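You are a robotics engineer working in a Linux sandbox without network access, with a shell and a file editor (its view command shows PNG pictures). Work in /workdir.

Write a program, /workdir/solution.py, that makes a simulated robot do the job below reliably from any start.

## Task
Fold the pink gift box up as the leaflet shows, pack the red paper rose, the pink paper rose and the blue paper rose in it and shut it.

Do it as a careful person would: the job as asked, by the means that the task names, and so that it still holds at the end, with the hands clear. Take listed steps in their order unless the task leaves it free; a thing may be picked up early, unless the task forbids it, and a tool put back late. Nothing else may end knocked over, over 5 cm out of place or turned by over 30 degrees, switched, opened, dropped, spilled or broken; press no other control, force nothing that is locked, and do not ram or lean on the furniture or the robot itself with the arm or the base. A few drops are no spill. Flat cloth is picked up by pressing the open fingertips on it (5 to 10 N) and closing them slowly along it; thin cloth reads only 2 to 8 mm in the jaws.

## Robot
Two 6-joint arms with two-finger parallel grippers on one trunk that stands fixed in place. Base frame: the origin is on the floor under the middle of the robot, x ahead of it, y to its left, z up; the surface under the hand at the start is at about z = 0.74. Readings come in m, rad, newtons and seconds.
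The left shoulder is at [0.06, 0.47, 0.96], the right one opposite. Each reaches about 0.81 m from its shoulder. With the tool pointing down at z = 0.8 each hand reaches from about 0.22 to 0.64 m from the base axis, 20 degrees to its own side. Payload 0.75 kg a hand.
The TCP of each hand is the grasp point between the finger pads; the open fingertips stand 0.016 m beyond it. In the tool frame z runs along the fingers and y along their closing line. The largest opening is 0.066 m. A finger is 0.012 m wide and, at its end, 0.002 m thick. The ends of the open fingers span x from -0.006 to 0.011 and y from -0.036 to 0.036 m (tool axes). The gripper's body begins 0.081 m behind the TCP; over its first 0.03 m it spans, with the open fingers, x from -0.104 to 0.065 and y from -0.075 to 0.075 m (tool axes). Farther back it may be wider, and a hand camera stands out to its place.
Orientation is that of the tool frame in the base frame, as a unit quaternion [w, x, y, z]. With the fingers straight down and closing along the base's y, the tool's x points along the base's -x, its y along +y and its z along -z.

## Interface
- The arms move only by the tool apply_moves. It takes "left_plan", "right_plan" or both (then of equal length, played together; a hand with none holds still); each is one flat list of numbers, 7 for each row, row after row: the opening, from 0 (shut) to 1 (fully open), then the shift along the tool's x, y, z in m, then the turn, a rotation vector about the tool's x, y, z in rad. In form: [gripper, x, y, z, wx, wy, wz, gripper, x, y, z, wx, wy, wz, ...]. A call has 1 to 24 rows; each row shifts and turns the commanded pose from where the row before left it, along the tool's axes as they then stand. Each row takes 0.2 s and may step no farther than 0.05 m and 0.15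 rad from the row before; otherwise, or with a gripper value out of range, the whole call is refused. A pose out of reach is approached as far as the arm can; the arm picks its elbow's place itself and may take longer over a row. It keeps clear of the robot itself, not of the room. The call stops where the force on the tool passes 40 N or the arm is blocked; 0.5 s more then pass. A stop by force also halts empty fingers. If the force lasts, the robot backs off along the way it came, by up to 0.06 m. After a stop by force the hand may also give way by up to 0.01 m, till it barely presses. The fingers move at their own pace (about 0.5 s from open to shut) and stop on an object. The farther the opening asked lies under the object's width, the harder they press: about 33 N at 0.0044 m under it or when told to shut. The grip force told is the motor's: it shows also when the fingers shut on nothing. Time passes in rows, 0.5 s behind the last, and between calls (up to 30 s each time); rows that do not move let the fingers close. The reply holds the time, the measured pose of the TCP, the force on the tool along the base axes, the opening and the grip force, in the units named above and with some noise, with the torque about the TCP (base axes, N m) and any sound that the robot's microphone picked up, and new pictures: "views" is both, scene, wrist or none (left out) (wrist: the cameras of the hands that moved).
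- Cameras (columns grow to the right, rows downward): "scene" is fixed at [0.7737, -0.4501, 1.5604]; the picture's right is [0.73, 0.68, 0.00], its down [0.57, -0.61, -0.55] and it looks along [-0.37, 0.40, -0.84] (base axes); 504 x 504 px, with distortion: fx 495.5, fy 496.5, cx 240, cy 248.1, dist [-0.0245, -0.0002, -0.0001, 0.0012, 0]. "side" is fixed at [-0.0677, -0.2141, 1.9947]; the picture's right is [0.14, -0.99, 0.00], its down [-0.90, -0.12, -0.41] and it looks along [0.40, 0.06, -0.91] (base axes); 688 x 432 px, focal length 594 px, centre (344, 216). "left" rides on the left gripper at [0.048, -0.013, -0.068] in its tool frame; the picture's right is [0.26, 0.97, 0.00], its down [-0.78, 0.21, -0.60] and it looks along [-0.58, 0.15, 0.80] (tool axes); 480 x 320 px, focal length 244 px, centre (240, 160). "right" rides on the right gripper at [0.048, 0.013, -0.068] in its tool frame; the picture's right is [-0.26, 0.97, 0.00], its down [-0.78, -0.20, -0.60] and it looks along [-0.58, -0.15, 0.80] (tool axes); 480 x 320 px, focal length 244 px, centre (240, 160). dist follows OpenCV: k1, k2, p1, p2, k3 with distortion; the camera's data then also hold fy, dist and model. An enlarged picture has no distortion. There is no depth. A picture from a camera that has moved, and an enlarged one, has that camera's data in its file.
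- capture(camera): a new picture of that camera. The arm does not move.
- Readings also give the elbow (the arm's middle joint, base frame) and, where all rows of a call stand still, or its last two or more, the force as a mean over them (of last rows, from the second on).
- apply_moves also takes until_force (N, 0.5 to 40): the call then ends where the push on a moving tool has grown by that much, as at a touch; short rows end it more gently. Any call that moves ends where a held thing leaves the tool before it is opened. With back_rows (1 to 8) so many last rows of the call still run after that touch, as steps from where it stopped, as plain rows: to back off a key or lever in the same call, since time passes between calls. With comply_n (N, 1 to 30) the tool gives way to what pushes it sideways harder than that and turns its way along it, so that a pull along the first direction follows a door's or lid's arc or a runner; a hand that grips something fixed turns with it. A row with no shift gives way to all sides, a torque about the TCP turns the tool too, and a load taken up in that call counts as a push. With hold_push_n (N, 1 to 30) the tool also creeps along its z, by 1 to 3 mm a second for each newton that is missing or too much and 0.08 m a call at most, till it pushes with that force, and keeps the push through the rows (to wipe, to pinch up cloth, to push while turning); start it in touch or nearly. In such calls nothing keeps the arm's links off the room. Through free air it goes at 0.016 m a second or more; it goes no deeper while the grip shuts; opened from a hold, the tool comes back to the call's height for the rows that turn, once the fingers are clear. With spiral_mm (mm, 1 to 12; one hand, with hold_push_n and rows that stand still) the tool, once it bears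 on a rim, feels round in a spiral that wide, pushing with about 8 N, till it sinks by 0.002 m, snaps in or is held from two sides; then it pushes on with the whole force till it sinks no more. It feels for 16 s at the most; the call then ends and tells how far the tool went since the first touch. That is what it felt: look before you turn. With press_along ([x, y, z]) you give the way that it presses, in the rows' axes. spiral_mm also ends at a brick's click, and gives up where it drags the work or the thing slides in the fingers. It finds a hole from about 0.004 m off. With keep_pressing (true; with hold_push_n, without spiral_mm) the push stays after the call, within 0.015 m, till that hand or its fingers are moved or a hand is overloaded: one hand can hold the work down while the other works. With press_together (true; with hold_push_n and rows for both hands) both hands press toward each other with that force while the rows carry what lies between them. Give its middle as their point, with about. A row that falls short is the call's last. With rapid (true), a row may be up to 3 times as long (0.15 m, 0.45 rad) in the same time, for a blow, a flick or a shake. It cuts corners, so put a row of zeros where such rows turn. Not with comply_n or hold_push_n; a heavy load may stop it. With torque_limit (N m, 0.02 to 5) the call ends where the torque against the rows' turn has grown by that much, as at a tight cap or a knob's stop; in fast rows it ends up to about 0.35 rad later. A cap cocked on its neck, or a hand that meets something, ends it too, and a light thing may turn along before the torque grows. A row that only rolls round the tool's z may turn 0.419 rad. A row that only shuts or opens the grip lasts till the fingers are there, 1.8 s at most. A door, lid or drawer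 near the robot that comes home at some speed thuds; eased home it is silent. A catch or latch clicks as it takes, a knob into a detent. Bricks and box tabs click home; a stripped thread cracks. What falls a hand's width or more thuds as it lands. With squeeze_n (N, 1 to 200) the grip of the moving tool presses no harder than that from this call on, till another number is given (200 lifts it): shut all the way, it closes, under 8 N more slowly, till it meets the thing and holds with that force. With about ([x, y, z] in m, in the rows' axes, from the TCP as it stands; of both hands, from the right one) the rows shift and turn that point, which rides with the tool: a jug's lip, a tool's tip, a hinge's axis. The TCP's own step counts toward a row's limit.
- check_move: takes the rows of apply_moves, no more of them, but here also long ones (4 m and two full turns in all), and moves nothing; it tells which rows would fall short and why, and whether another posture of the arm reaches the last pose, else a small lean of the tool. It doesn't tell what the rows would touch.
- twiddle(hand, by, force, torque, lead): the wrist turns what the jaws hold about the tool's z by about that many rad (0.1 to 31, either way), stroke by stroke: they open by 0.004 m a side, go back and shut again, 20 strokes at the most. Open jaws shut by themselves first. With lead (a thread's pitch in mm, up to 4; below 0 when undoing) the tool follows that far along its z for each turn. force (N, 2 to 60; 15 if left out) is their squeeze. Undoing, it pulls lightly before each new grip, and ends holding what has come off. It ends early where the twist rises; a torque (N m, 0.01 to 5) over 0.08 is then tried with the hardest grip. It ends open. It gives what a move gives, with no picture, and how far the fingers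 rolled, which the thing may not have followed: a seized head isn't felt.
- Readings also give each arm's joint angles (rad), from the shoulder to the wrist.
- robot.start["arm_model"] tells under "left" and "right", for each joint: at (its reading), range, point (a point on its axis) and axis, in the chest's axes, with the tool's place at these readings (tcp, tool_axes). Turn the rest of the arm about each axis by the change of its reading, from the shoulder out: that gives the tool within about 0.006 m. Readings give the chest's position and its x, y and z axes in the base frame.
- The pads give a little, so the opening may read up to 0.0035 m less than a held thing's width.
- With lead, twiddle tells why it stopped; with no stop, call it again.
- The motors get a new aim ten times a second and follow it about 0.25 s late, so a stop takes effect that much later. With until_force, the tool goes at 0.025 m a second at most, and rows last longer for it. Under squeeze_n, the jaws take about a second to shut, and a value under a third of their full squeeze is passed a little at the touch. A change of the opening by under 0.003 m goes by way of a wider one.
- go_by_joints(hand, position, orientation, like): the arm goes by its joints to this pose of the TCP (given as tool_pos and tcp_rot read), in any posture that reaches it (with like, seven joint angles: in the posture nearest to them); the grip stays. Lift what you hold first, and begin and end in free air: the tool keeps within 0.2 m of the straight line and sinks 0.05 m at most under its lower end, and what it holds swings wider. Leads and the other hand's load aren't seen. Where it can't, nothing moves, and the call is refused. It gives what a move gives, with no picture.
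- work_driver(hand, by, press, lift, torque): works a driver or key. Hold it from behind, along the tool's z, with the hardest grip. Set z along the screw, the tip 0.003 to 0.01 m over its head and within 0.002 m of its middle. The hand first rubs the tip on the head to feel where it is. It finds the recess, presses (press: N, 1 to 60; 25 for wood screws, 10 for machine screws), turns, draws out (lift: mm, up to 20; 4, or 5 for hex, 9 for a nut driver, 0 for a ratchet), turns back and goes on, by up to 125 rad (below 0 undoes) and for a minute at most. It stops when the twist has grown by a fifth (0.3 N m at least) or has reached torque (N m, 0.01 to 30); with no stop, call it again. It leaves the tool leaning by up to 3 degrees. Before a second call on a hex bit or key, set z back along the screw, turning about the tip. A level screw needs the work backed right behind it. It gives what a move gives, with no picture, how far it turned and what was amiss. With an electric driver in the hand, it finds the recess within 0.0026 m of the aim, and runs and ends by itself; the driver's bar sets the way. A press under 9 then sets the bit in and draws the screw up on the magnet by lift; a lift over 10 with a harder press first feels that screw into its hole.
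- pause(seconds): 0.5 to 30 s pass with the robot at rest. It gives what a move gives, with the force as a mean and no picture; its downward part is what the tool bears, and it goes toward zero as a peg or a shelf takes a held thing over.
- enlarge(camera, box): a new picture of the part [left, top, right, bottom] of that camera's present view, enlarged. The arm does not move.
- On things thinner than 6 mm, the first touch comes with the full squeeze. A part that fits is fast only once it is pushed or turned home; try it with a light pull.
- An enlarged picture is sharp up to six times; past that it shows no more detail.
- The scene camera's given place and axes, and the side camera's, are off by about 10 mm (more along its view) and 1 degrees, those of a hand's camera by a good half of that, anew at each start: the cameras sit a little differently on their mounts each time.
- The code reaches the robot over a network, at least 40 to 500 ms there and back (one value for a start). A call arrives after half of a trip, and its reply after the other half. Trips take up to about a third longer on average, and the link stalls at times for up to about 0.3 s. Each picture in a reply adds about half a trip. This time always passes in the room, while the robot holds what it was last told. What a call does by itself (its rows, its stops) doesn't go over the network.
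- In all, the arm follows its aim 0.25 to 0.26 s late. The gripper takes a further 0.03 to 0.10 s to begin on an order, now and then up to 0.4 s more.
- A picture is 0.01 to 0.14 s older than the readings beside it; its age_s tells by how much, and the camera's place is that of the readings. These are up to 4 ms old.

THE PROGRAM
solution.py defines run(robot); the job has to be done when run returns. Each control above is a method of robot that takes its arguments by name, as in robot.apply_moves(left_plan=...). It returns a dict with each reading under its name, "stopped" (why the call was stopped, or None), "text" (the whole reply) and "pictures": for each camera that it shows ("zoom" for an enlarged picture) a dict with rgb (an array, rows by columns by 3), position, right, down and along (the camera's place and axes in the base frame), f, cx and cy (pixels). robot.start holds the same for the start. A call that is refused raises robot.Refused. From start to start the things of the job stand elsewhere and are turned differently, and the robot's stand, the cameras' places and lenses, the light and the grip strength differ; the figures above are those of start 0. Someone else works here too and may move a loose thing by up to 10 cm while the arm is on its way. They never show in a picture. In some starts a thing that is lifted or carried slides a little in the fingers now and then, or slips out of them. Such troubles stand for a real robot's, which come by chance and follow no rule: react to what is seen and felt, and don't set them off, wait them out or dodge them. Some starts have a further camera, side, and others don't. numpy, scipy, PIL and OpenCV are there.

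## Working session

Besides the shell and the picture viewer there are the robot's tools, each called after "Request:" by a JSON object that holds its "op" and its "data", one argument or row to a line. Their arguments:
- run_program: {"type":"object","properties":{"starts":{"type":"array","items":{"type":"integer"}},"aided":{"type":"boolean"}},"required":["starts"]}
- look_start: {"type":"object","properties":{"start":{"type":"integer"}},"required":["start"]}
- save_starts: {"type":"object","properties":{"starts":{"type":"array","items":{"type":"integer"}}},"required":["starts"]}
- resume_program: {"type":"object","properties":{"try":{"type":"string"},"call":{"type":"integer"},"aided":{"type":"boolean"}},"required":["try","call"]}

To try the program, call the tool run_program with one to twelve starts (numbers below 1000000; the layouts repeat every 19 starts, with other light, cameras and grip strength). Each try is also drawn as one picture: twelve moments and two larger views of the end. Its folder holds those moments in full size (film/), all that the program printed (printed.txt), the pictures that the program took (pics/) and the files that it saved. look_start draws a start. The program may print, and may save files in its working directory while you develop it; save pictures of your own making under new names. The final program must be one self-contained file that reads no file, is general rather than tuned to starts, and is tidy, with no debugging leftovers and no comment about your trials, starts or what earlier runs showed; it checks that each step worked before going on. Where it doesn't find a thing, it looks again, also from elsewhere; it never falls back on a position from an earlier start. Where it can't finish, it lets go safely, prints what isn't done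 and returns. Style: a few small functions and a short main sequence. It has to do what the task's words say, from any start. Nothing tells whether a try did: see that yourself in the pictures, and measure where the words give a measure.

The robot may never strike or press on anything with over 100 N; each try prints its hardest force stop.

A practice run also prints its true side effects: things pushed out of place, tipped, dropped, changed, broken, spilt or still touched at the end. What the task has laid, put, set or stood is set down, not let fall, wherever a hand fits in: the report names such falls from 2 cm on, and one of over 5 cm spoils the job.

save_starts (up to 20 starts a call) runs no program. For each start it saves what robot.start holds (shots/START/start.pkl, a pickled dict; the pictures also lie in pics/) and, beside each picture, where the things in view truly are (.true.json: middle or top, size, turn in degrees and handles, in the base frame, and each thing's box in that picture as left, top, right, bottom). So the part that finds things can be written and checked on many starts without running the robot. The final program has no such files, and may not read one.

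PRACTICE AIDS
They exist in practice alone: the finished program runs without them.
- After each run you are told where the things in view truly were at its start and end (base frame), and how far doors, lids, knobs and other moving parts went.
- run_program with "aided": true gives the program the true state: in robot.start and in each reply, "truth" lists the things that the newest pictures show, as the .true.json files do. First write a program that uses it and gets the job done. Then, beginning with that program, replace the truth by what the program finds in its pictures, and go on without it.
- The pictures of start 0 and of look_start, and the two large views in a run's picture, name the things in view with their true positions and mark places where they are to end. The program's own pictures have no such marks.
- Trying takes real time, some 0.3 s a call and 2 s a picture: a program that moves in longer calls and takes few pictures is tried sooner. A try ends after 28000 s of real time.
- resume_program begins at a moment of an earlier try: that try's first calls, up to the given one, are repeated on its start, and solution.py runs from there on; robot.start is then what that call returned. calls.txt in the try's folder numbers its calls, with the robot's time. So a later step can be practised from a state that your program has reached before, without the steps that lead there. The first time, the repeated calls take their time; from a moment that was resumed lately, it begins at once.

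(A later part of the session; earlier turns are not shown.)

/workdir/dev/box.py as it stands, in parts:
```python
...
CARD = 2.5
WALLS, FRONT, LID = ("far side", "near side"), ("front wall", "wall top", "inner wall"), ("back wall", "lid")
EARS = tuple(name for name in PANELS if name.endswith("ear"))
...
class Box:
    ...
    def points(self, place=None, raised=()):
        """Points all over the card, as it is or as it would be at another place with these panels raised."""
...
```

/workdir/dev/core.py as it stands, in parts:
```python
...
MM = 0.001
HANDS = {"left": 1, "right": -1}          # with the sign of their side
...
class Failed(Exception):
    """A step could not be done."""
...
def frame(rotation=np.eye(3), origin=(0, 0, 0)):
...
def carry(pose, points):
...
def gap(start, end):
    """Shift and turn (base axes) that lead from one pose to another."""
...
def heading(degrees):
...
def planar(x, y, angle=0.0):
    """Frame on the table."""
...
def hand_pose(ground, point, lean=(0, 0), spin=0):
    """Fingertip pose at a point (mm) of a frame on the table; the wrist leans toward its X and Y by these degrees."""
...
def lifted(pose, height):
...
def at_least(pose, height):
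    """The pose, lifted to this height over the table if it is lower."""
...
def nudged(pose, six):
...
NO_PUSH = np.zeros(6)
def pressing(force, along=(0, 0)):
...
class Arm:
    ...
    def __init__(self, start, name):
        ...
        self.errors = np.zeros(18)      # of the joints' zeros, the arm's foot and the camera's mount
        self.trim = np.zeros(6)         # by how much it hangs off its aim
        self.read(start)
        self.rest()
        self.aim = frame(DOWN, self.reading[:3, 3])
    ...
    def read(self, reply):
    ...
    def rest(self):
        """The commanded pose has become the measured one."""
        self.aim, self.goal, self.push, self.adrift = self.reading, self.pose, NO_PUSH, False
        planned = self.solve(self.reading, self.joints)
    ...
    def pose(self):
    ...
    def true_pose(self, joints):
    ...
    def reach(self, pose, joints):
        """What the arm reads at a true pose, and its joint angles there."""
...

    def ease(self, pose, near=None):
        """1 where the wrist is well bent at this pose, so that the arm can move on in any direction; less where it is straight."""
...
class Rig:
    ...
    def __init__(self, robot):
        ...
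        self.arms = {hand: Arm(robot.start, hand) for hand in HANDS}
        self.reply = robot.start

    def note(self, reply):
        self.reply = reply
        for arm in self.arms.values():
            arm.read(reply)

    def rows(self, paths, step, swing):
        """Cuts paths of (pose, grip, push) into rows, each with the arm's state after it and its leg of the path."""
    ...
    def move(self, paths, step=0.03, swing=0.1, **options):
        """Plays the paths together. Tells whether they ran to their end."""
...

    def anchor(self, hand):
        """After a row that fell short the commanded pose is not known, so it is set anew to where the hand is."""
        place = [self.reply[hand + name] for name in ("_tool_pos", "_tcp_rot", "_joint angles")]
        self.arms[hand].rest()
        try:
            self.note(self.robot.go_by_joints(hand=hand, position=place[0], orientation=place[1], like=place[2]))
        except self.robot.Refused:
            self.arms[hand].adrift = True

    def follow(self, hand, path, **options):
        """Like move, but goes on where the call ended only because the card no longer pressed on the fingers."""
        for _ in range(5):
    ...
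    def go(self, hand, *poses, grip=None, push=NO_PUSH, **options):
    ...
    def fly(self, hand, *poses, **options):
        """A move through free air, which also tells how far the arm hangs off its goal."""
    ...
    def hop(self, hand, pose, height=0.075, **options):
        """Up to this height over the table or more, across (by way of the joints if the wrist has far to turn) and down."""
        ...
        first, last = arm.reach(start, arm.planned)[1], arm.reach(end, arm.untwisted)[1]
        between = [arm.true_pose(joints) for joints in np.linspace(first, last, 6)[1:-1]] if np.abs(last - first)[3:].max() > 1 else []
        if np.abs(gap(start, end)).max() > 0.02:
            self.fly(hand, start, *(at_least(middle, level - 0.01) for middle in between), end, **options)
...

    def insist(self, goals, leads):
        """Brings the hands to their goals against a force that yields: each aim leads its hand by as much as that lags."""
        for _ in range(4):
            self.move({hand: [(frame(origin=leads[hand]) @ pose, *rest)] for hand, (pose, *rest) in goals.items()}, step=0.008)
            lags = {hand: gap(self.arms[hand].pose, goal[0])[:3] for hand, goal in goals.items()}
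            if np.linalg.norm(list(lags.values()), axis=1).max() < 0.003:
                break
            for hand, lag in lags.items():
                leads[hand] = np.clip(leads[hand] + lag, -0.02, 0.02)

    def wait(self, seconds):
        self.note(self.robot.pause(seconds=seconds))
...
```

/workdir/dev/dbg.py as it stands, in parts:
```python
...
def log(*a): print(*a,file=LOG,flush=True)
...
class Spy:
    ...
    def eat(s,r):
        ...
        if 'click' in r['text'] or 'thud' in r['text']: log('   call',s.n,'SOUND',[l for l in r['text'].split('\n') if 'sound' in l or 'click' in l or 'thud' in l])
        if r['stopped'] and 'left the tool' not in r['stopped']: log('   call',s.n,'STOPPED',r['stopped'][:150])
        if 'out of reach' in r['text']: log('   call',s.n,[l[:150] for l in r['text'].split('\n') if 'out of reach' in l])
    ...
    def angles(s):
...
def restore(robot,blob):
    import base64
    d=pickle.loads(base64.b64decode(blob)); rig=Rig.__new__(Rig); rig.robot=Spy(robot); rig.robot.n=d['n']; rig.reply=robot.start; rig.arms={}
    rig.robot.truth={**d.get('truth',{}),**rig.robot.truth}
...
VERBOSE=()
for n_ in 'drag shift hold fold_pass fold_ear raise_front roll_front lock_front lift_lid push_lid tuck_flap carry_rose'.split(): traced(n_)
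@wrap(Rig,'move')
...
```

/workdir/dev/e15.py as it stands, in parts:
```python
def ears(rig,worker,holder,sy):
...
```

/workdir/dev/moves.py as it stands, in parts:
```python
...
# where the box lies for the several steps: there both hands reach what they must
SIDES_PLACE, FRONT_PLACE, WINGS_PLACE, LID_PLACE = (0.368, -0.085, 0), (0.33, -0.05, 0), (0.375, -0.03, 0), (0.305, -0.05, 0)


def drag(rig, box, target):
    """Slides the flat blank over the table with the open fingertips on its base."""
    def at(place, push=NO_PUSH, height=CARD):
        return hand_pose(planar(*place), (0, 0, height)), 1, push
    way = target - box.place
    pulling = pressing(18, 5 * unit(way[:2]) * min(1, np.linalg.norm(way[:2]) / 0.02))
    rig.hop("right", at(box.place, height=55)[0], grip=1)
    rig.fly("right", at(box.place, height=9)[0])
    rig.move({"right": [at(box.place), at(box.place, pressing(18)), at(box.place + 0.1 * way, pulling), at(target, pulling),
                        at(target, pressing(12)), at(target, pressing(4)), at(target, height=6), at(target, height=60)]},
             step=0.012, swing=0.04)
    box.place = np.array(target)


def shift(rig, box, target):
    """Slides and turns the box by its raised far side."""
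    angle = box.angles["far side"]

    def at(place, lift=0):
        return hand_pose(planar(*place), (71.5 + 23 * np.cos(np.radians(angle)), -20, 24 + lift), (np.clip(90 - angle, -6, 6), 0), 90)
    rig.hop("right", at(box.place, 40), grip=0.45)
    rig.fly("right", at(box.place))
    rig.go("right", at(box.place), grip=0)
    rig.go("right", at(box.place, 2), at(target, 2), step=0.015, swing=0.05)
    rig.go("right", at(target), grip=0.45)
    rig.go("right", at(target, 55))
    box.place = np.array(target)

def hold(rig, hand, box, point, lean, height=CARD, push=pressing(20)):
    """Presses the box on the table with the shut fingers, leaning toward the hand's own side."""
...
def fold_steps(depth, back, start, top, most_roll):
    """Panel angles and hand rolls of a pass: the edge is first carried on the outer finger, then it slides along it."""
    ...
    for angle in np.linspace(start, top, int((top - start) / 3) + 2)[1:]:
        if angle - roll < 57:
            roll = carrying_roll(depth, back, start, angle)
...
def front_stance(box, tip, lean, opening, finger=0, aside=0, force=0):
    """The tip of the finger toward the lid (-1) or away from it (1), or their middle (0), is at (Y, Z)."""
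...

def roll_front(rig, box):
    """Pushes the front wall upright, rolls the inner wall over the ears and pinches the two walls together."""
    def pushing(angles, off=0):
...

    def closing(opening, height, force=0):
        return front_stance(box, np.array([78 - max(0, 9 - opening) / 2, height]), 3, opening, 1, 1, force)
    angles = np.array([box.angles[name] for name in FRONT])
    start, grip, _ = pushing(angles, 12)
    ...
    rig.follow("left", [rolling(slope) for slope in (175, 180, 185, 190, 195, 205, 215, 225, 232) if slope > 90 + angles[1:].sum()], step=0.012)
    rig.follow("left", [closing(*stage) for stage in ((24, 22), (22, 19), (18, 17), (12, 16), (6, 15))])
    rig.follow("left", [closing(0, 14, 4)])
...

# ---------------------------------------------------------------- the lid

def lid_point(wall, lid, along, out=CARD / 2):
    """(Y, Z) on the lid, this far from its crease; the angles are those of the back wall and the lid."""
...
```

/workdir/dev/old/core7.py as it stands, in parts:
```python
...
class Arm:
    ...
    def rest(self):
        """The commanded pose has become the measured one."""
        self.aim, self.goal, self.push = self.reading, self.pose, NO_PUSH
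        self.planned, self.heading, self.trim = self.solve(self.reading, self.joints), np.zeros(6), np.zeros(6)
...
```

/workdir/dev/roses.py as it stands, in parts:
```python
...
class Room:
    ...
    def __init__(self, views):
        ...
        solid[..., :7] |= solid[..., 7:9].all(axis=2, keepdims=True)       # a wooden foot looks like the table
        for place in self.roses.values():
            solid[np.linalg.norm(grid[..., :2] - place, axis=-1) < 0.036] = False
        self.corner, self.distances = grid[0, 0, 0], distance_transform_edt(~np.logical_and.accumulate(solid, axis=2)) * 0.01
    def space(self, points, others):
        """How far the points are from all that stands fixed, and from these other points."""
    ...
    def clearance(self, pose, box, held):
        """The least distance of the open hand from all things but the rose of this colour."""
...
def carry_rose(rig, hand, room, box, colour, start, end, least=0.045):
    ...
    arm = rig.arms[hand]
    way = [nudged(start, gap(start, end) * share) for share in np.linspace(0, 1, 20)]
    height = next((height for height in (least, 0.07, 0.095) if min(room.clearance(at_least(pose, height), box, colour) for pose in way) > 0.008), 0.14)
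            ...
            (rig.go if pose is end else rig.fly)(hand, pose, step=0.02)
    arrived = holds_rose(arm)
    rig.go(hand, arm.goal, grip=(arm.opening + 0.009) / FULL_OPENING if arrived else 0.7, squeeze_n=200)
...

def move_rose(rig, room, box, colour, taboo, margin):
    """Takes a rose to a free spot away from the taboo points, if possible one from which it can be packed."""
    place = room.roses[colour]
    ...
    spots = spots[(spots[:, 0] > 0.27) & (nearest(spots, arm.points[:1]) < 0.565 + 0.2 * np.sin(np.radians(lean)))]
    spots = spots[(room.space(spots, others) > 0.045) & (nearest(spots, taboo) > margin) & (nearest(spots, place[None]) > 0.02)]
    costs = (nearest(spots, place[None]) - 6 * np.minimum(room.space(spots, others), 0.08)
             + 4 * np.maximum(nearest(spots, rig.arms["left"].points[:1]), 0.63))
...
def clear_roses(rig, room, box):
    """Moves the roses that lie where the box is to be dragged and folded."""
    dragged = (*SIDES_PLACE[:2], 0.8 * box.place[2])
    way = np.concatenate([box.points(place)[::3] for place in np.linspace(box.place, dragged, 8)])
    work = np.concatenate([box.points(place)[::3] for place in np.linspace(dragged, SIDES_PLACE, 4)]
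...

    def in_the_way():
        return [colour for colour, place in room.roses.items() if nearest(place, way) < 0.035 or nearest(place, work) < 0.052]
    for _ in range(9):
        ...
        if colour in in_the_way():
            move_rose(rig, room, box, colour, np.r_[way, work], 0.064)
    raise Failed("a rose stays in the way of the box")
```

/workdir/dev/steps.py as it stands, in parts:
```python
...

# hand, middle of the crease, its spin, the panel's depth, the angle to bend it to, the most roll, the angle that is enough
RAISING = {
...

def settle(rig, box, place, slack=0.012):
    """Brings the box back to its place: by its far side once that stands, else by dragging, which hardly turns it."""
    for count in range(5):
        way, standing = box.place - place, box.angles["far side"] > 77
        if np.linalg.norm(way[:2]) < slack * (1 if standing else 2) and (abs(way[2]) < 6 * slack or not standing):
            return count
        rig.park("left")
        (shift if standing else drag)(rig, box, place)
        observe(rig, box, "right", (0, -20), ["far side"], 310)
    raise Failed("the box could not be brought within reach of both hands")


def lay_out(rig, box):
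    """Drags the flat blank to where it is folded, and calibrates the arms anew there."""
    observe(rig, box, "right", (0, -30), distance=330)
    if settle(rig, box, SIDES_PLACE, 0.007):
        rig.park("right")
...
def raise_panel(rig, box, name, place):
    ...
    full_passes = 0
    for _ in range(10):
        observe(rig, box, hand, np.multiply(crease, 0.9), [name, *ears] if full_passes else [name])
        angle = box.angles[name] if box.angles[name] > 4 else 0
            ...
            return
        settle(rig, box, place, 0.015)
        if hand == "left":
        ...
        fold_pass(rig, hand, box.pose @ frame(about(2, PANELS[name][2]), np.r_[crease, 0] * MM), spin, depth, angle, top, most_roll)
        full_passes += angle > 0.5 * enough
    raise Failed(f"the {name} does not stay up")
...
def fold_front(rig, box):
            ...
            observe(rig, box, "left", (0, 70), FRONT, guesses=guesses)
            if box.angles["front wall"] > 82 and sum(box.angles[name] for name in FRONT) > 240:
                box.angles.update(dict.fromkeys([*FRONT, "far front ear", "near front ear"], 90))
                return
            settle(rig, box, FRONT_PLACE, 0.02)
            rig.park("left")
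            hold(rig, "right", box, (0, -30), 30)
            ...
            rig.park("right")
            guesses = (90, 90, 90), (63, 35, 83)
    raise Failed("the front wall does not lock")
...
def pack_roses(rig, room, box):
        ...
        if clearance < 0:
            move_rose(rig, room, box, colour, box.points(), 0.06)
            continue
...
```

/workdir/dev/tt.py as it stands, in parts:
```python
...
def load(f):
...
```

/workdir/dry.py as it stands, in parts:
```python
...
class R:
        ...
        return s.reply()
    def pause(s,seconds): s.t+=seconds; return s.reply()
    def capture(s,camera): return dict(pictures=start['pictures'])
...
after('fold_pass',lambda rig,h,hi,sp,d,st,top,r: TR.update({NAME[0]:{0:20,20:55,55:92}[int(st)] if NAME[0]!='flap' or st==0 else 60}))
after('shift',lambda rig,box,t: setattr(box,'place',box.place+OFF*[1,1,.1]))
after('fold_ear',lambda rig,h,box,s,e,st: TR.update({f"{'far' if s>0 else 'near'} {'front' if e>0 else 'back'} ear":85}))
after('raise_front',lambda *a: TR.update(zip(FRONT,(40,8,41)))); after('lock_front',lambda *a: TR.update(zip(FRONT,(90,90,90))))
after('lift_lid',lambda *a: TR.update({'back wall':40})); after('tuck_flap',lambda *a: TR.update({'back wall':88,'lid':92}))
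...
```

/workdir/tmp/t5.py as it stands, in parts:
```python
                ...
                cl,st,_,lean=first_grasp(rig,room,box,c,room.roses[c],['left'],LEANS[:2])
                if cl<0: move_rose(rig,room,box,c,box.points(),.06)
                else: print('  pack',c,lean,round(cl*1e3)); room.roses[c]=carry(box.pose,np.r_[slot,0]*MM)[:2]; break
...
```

```bash
cd /workdir
python3 - <<'E'
from ed import *
# core
sub('core',"self.aim, self.goal, self.push, self.adrift = self.reading, self.pose, NO_PUSH, False","self.aim, self.goal, self.push = self.reading, self.pose, NO_PUSH")
sub('core',"        self.trim = np.zeros(6)         # by how much it hangs off its aim\n","        self.trim = np.zeros(6)         # by how much it hangs off its aim\n        self.adrift = False             # whether its commanded pose is in doubt\n")
sub('core',"""        for arm in self.arms.values():
            arm.rest()
""","""        for arm in self.arms.values():
            arm.rest()
            arm.adrift = True
""")
cut('core',"    def anchor","    def follow",'''    def anchor(self, hand):
        """After a stop or a row that fell short the commanded pose is in doubt, so it is set anew to where the hand is."""
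        arm, place = self.arms[hand], [self.reply[hand + name] for name in ("_tool_pos", "_tcp_rot", "_joint angles")]
        arm.rest()
        try:
            self.note(self.robot.go_by_joints(hand=hand, position=place[0], orientation=place[1], like=place[2]))
            arm.adrift, arm.trim = False, np.array([0, 0, 0.005, 0, 0, 0])
        except self.robot.Refused:
            arm.adrift = True

''')
sub('core',"        self.reply = robot.start\n","        self.reply, self.clicks = robot.start, 0\n")
sub('core',"        self.reply = reply\n","        self.reply = reply\n        self.clicks += reply[\"text\"].count(\"click\")\n")
sub('core',"""        between = [arm.true_pose(joints) for joints in np.linspace(first, last, 6)[1:-1]] if np.abs(last - first)[3:].max() > 1 else []
""","""        between = arm.between(first, last) if np.abs(last - first)[3:].max() > 1 else []
""")
sub('core',"    def ease(self",'''    def between(self, first, last, count=4):
        """Poses on the way from one set of joint angles to another."""
        return [self.true_pose(joints) for joints in np.linspace(first, last, count + 2)[1:-1]]

    def ease(self''')
cut('core',"    def insist","    def wait",'''    def insist(self, goals, leads):
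        """Brings the hands to their goals against a force that yields: each aim leads its hand by as much as that lags."""
        for _ in range(4):
            self.move({hand: [(frame(origin=leads[hand]) @ pose, *rest)] for hand, (pose, *rest) in goals.items()}, step=0.008)
            lags = {hand: gap(self.arms[hand].pose, pose)[:3] * [1, 1, not push.any()] for hand, (pose, _, push) in goals.items()}
            if np.linalg.norm(list(lags.values()), axis=1).max() < 0.003:
                break
            for hand, lag in lags.items():
                leads[hand] = np.clip(leads[hand] + lag, -0.02, 0.02)

''')
sub('dbg',"r['stopped'][:150]","re.sub(r'.the readings.*measured one','',r['stopped'])[:300]")
sub('dbg',"rig.reply=robot.start; rig.arms={}","rig.reply=robot.start; rig.arms={}; rig.clicks=0")
sub('dbg',"'drag shift hold","'drag hold")
# moves
cut('moves',"def drag","def hold",'''def drag(rig, box, target):
    """Slides the box over the table with the shut fingers on its base and lid. It takes both hands to turn it."""
    def at(hand, place, height=CARD, push=NO_PUSH):
        spot = carry(planar(*place), [0, spots[hand] * MM, 0])
        return hand_pose(planar(*spot[:2]), (0, 0, height), (0, 20 * HANDS[hand]), 90 * HANDS[hand]), 0, push

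    def pulling(hand, place):
        way = gap(at(hand, box.place)[0], at(hand, target)[0])[:2]
        return at(hand, place, push=pressing(15, 5 * way / max(0.015, np.linalg.norm(way))))
    spots = {"left": 25, "right": -165}
    if rig.arms["left"].ease(at("left", box.place, 90)[0]) < 1 or at("right", box.place)[0][0, 3] < 0.255:
        spots, target = {"right": 0}, np.r_[target[:2], box.place[2]]
        rig.park("left")
    for hand in spots:
        rig.hop(hand, at(hand, box.place, 55)[0], 0.08, grip=0)
        rig.fly(hand, at(hand, box.place, 9)[0])
    rig.move({hand: [at(hand, box.place), at(hand, box.place, push=pressing(15)), pulling(hand, box.place), pulling(hand, target)]
              for hand in spots}, step=0.012)
    rig.insist({hand: pulling(hand, target) for hand in spots}, {hand: np.zeros(3) for hand in spots})
    rig.move({hand: [at(hand, target, push=pressing(force)) for force in (15, 10, 4)] + [at(hand, target, 6), at(hand, target, 75)]
              for hand in spots})
    rig.park("left")
    box.place = np.array(target)


''')
sub('moves',"if angle - roll < 57:","if angle - roll < 65:")
sub('moves',"(0.368, -0.085, 0), (0.33, -0.05, 0)","(0.368, -0.085, 0), (0.333, -0.053, 0)")
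cut('moves',"    def closing(opening, height, force=0):","    angles = np.array([box.angles[name] for name in FRONT])","")
cut('moves',"    rig.follow(\"left\", [closing(*stage)","\n\n# ---------------------------------------------------------------- the lid",'''    rig.follow("left", [closing(box, *stage) for stage in ((24, 22), (22, 19), (18, 17), (12, 16), (6, 15))])


def lock_front(rig, box):
    """The left hand pinches the two walls together and the right presses the wall top, until the tabs click home."""
    def at(y, height, force=0):
        return hand_pose(box.pose, (-49, y, height), (-11, -15), -90), 0, pressing(force)
    clicks = rig.clicks
    for count, y in enumerate((68, 65.5, 70.5)):
        rig.follow("left", [closing(box, 0, 14, 4)])
        rig.wait(4)
        rig.follow("left", [closing(box, 7.7, 17, 4)])
        if count == 0:
            rig.go("right", hand_pose(box.pose, (0, -30, 70), (0, -30), -90), at(-10, 70)[0])
            rig.fly("right", at(y, 70)[0])
        rig.fly("right", at(y, 55)[0])
        rig.move({"right": [at(y, 47)]})
        for force in (18, 24, 29, 33):
            rig.move({"right": [at(y, 45, force)], "left": [closing(box, 7.7, 16, force / 2 - 2)]})
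            rig.wait(2)
            if rig.clicks > clicks + 1 or rig.arms["right"].load[2] > 31:
                break
        rig.wait(3)
        rig.move({"right": [at(y, 48), at(y, 62)]})
        if rig.clicks > clicks + 1:
            break
    rig.move({"right": [at(y, 70), at(-40, 80)]})
    clear = frame(origin=box.pose[:3, 1] * 0.008) @ rig.arms["left"].pose
    rig.go("left", clear, grip=1)
    rig.wait(1.5)
    rig.go("left", lifted(clear, 0.07))
''')
sub('moves',"def roll_front(rig, box):",'''def closing(box, opening, height, force=0):
    """One finger stands outside the upright front wall, the other inside the inner wall."""
    return front_stance(box, np.array([78 - max(0, 9 - opening) / 2, height]), 3, opening, 1, 1, force)


def roll_front(rig, box):''')
sub('moves','rolls the inner wall over the ears and pinches the two walls together."""','and rolls the inner wall in over the ears."""')
sub('moves','upright, and rolls','upright and rolls')
# steps
cut('steps',"def settle","def lay_out",'''def settle(rig, box, place, slack=0.012):
    """Drags the box until it lies at this place. Tells whether it had to be moved."""
    for count in range(6):
        way = box.place - place
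        if np.linalg.norm(way[:2]) < slack and abs(way[2]) < 6 * slack:
            return count > 0
        drag(rig, box, place)
        observe(rig, box, "right", (0, -20), distance=310)
        slack += 0.001
    raise Failed("the box could not be brought within reach of both hands")


''')
sub('steps',"settle(rig, box, SIDES_PLACE, 0.007)","settle(rig, box, SIDES_PLACE)")
sub('steps',"settle(rig, box, place, 0.015)","settle(rig, box, place, 0.022 if ears else 0.014)")
sub('steps',"""            if box.angles["front wall"] > 82 and sum(box.angles[name] for name in FRONT) > 240:
                box.angles.update(dict.fromkeys([*FRONT, "far front ear", "near front ear"], 90))
                return
            settle(rig, box, FRONT_PLACE, 0.02)
""","""            if box.angles["front wall"] > 82:
                box.angles.update(zip([*FRONT, "far front ear", "near front ear"], (*LOCKED, 90, 90)))
                return
            settle(rig, box, FRONT_PLACE, 0.009)
""")
sub('steps',"guesses = (90, 90, 90), (63, 35, 83)","guesses = LOCKED, (52, 40, 75)")
sub('steps',"# hand, middle of the crease","LOCKED = (90, 81, 99)       # the angles of front wall, wall top and inner wall with the tabs in their slots\n# hand, middle of the crease")
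sub('steps',"    for _ in range(10):\n        observe(rig, box, hand, np.multiply","    for _ in range(12):\n        observe(rig, box, hand, np.multiply")
sub('steps',"full_passes += angle > 0.5 * enough","full_passes += angle > 0.75 * enough")
# roses
sub('roses',"        for place in self.roses.values():\n","        solid[grid[..., 0] < 0.25] = ((grid[..., 0] < 0.205) & (grid[..., 2] < 0.84))[grid[..., 0] < 0.25]      # the robot's stand\n        for place in self.roses.values():\n")
cut('roses',"    way = [nudged(start","    arrived = holds_rose(arm)",'''    for height in (least, 0.07, 0.095, 0.11):
        ends = [arm.reach(at_least(pose, height), arm.untwisted)[1] for pose in (start, end)]
        way = [at_least(pose, height) for pose in (start, *arm.between(*ends, 12), end)]
        if min(room.clearance(pose, box, colour) for pose in way) > 0.008:
            break
    grip_rose(rig, hand, start)
    for poses in (way[:1], way[1:], [lifted(end, 0.008)]):
        if holds_rose(arm):
            rig.fly(hand, *poses, step=0.025)
    if holds_rose(arm):
        rig.go(hand, end)
''')
sub('roses',"dragged = (*SIDES_PLACE[:2], 0.8 * box.place[2])","dragged = (*SIDES_PLACE[:2], box.place[2])")
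cut('roses',"    way = np.concatenate([box.points(place)[::3] for place in np.linspace(box.place, dragged","\n    def in_the_way",'''    places = [np.linspace(*ends, 6) for ends in ((box.place, dragged), (dragged, SIDES_PLACE), (box.place, SIDES_PLACE))]
    way = np.concatenate([box.points(place)[::3] for place in np.concatenate(places)])
    work = np.r_[box.points(SIDES_PLACE), box.points(np.add(FRONT_PLACE, [0, 0.015, 0]), WALLS), box.points(WINGS_PLACE, WALLS + EARS + FRONT)]
''')
sub('roses',"move_rose(rig, room, box, colour, np.r_[way, work], 0.064)","move_rose(rig, room, box, colour, [(way, 0.045), (work, 0.064)])")
sub('roses',"def move_rose(rig, room, box, colour, taboo, margin):","def move_rose(rig, room, box, colour, taboos):")
sub('roses','away from the taboo points, if possible','that keeps these (points, distance), if possible')
sub('roses',"    spots = spots[(room.space(spots, others) > 0.045) & (nearest(spots, taboo) > margin) & (nearest(spots, place[None]) > 0.02)]\n",
"    spots = spots[room.space(spots, others) > 0.045]\n    for points, distance in (*taboos, (place[None], 0.02)):\n        spots = spots[nearest(spots, points) > distance]\n")
sub('steps',"move_rose(rig, room, box, colour, box.points(), 0.06)","move_rose(rig, room, box, colour, [(box.points(), 0.06)])")
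sub('tmp/t5.py',"box.points(),.06)","[(box.points(),.06)])")
sub('dry.py',"after('shift',lambda rig,box,t: setattr(box,'place',box.place+OFF*[1,1,.1]))\n","")
sub('dry.py',"after('lock_front',lambda *a: TR.update(zip(FRONT,(90,90,90))))","after('lock_front',lambda *a: TR.update(zip(FRONT,LOCKED)))")
sub('dry.py',"def pause(s,seconds)","def go_by_joints(s,**k): return s.reply()\n    def pause(s,seconds)")
E
sed -i "s/def pause(s,seconds): s.t+=seconds; return s.reply()/def pause(s,seconds): s.t+=seconds; return s.reply()/" dry.py
python3 dry.py; for o in "6 6 3" "-6 6 -3" "6 -6 -3" "-6 -6 3" "0 0 -39" "0 0 26"; do echo "== $o"; python3 dry.py $o | grep -v '^$'; done; python3 tmp/t5.py 069_start4 069_start12 068_start17 | cut -c1-100
python3 - <<'E'
exec(open('/workdir/dev/tt.py').read())
for n,depth,top,mr in (('side',43.2,168,33),('wing',34.4,155,33),('wing',34.4,155,38),('flap',34.2,108,38),('iw',44,148,23)):
    print(n,end=': ')
    for st in (0,11,20,30,40,55,70,82):
        back=min(46,63-depth*heading(st)@[1,-.05]); a,r=fold_steps(depth,back,st,top,mr)[-1]; print(f'{st}->{a:.0f}({r:.0f})',end=' ')
    print()
E
```

```text
far side 98; near side 96; back ears 118; front ears 82; inner wall 200; far wing 139; near wing 97; flap 54; back wall 98; shut 84; 
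q5 18 inner_wall raise_front left [310. 104.  10.] z[ 0.1 -0.3 -0.9] x[-1.  -0.  -0.1] g0.4
('hands', 'back_ears') 19 back_ears drag left [366. -60. 203.] z[-0.  -0.3 -0.9] x[-0.  -0.9  0.3] g0.0
('glue', (0.42, 0.175), 'inner_wall') -1 inner_wall left [371.  98.  53.] z[-0.2 -0.4 -0.9] x[-1.   0.   0.2] g0.7
('glue', (0.46, 0.175), 'inner_wall') 24 inner_wall left [371.  98.  53.] z[-0.2 -0.4 -0.9] x[-1.   0.   0.2] g0.7
('hands', 'inner_wall') -5 inner_wall lock_front right [284.  18.  45.] z[ 0.2  0.3 -0.9] x[-0.   1.   0.3] g0.0
('glue', (0.42, 0.175), 'inner_wall raise_front') 21 inner_wall raise_front left [310. 104.  10.] z[ 0.1 -0.3 -0.9] x[-1.  -0.  -0.1] g0.4
('pom', (0.42, 0.175), 'inner_wall raise_front') 13 inner_wall raise_front left [310. 104.  10.] z[ 0.1 -0.3 -0.9] x[-1.  -0.  -0.1] g0.4
('pom', (0.46, 0.175), 'inner_wall raise_front') 15 inner_wall raise_front left [310. 104.  10.] z[ 0.1 -0.3 -0.9] x[-1.  -0.  -0.1] g0.4
('glue', (0.42, 0.175), 'far_wing drag') 29 far_wing drag left [375.  -5.   2.] z[ 0.  -0.3 -0.9] x[-0.  -0.9  0.3] g0.0
('glue', (0.42, 0.175), 'back_wall drag') 29 back_wall drag left [375.  -5.   2.] z[ 0.  -0.3 -0.9] x[-0.  -0.9  0.3] g0.0
('glue', (0.42, 0.175), 'shut') 21 shut left [350.  23.  47.] z[ 0.  -0.6 -0.8] x[-0.  -0.8  0.6] g0.0
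('hands', 'shut') -6 shut tuck_flap left [305.   3. 118.] z[-0.  -0.7 -0.7] x[-1.  0. -0.] g0.5
('glue', (0.42, 0.175), 'shut tuck_flap') 18 shut tuck_flap left [350.  73.  67.] z[ 0.  -0.6 -0.8] x[-0.  -0.8  0.6] g0.0
== 6 6 3
== -6 6 -3
== 6 -6 -3
== -6 -6 3
== 0 0 -39
== 0 0 26
069_start4
  carry left red [325.  99.] [525. 105.] 12 22 12
  carry left pink [498.  59.] [465. 240.] 12 25 1
  carry left blue [539. -14.] [555.  30.] 34 23 19
  cleared 4
  pack red 12 19
  pack pink 12 1
  pack blue 24 20
069_start12
  carry left blue [329. 176.] [285. 195.] 12 28 12
  carry right red [287.  35.] [ 495. -405.] 34 12 27
  cleared 16
  carry right red [ 495. -405.] [450. -15.] 12 17 21
  pack red 12 20
  pack pink 12 20
  pack blue 12 12
068_start17
  carry left blue [406.  94.] [525. 105.] 12 20 10
  carry left pink [518. -10.] [540.  60.] 24 23 8
  carry left red [434. -21.] [285. 300.] 12 65 16
  cleared 2
  pack red 12 16
  pack pink 24 8
  pack blue 12 10
side: 0->50(33) 11->64(34) 20->76(33) 30->95(33) 40->156(33) 55->168(33) 70->168(22) 82->168(22) 
wing: 0->66(34) 11->79(33) 20->155(33) 30->155(33) 40->155(33) 55->155(24) 70->155(23) 82->155(23) 
wing: 0->75(39) 11->90(39) 20->155(38) 30->155(38) 40->155(33) 55->155(24) 70->155(23) 82->155(23) 
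flap: 0->73(38) 11->90(39) 20->108(38) 30->108(35) 40->108(31) 55->108(27) 70->108(23) 82->108(16) 
iw: 0->36(23) 11->47(22) 20->59(23) 30->74(23) 40->148(23) 55->148(23) 70->148(23) 82->148(23) 
```

```bash
cd /workdir && ls && wc -l dev/*.py && cat mk.sh
```

```text
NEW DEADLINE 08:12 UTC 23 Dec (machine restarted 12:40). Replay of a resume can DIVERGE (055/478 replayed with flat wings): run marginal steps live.
run_program runs starts in PARALLEL (sim 1.45x faster than real); reply costs ~900 tokens per start. Small grip changes don't drop a held rose.
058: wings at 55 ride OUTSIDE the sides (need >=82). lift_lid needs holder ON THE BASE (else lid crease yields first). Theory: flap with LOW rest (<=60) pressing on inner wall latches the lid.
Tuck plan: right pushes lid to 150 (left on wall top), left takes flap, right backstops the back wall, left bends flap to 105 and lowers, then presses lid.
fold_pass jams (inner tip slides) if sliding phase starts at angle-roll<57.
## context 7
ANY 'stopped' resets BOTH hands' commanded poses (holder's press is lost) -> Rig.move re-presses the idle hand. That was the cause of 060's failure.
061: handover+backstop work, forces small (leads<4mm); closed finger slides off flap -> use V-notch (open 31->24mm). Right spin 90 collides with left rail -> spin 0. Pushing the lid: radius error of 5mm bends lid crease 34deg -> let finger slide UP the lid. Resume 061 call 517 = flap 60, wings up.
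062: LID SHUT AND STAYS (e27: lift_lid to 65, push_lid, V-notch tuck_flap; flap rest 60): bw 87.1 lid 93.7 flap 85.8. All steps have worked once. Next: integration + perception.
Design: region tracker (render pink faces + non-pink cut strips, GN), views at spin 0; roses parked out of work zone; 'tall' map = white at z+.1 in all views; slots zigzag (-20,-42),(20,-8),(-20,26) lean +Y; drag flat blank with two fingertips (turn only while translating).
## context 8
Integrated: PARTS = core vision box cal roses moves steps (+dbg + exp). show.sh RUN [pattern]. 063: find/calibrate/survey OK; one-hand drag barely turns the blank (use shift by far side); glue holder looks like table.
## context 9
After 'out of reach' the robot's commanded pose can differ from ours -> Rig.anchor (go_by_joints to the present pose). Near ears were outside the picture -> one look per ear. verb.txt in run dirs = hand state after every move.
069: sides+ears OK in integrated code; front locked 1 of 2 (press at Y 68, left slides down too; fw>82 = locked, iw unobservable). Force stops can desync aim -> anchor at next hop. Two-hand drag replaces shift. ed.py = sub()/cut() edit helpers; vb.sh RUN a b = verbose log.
dev
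dry.py
ed.py
geom.py
mk.sh
pics
rect.py
runs
shots
show.sh
solution.py
start0
sum.sh
tile.py
tmp
vb.sh
   192 dev/box.py
   169 dev/cal.py
    24 dev/cal1.py
    30 dev/cal2.py
   399 dev/core.py
   140 dev/dbg.py
     8 dev/e1.py
    12 dev/e10.py
    10 dev/e11.py
    13 dev/e12.py
    12 dev/e13.py
     4 dev/e14.py
    29 dev/e15.py
    10 dev/e16.py
    40 dev/e17.py
    24 dev/e18.py
     5 dev/e19.py
    22 dev/e2.py
    24 dev/e20.py
     7 dev/e21.py
    11 dev/e22.py
    21 dev/e23.py
    16 dev/e24.py
    24 dev/e25.py
    21 dev/e26.py
    19 dev/e27.py
    18 dev/e3.py
    27 dev/e4.py
    18 dev/e5.py
    14 dev/e6.py
    29 dev/e7.py
    16 dev/e8.py
    16 dev/e9.py
    54 dev/fing.py
    98 dev/flat.py
   302 dev/fold.py
   302 dev/fold_062.py
     1 dev/full.py
    10 dev/kin0.py
    64 dev/lib.py
   316 dev/moves.py
    30 dev/moves0.py
    21 dev/ortho.py
   208 dev/roses.py
    10 dev/s1.py
   147 dev/steps.py
    19 dev/t1.py
    21 dev/t2.py
    26 dev/tt.py
    54 dev/vis0.py
    92 dev/vision.py
    16 dev/x.py
  3215 total
#!/bin/bash
# mk.sh experiment [run-number call]
cd /workdir; cat $(cat dev/PARTS) dev/dbg.py dev/$1.py > solution.py
if [ -n "$3" ]; then python3 - <<P
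import pickle,glob
f=open(glob.glob('runs/$2/snaps.pkl')[0],'rb'); got=None
try:
    while True:
        d=pickle.load(f)
        if d['n']==$3: got=d
except EOFError: pass
assert got; pickle.dump(got,open('tmp/state.pkl','wb'))
P
echo "BLOB='$(base64 -w0 tmp/state.pkl)'" >> solution.py
fi
python3 -c "import ast;ast.parse(open('solution.py').read())"; python3 -m pyflakes solution.py 2>/dev/null | grep -v "redefinition\|imported but"
```

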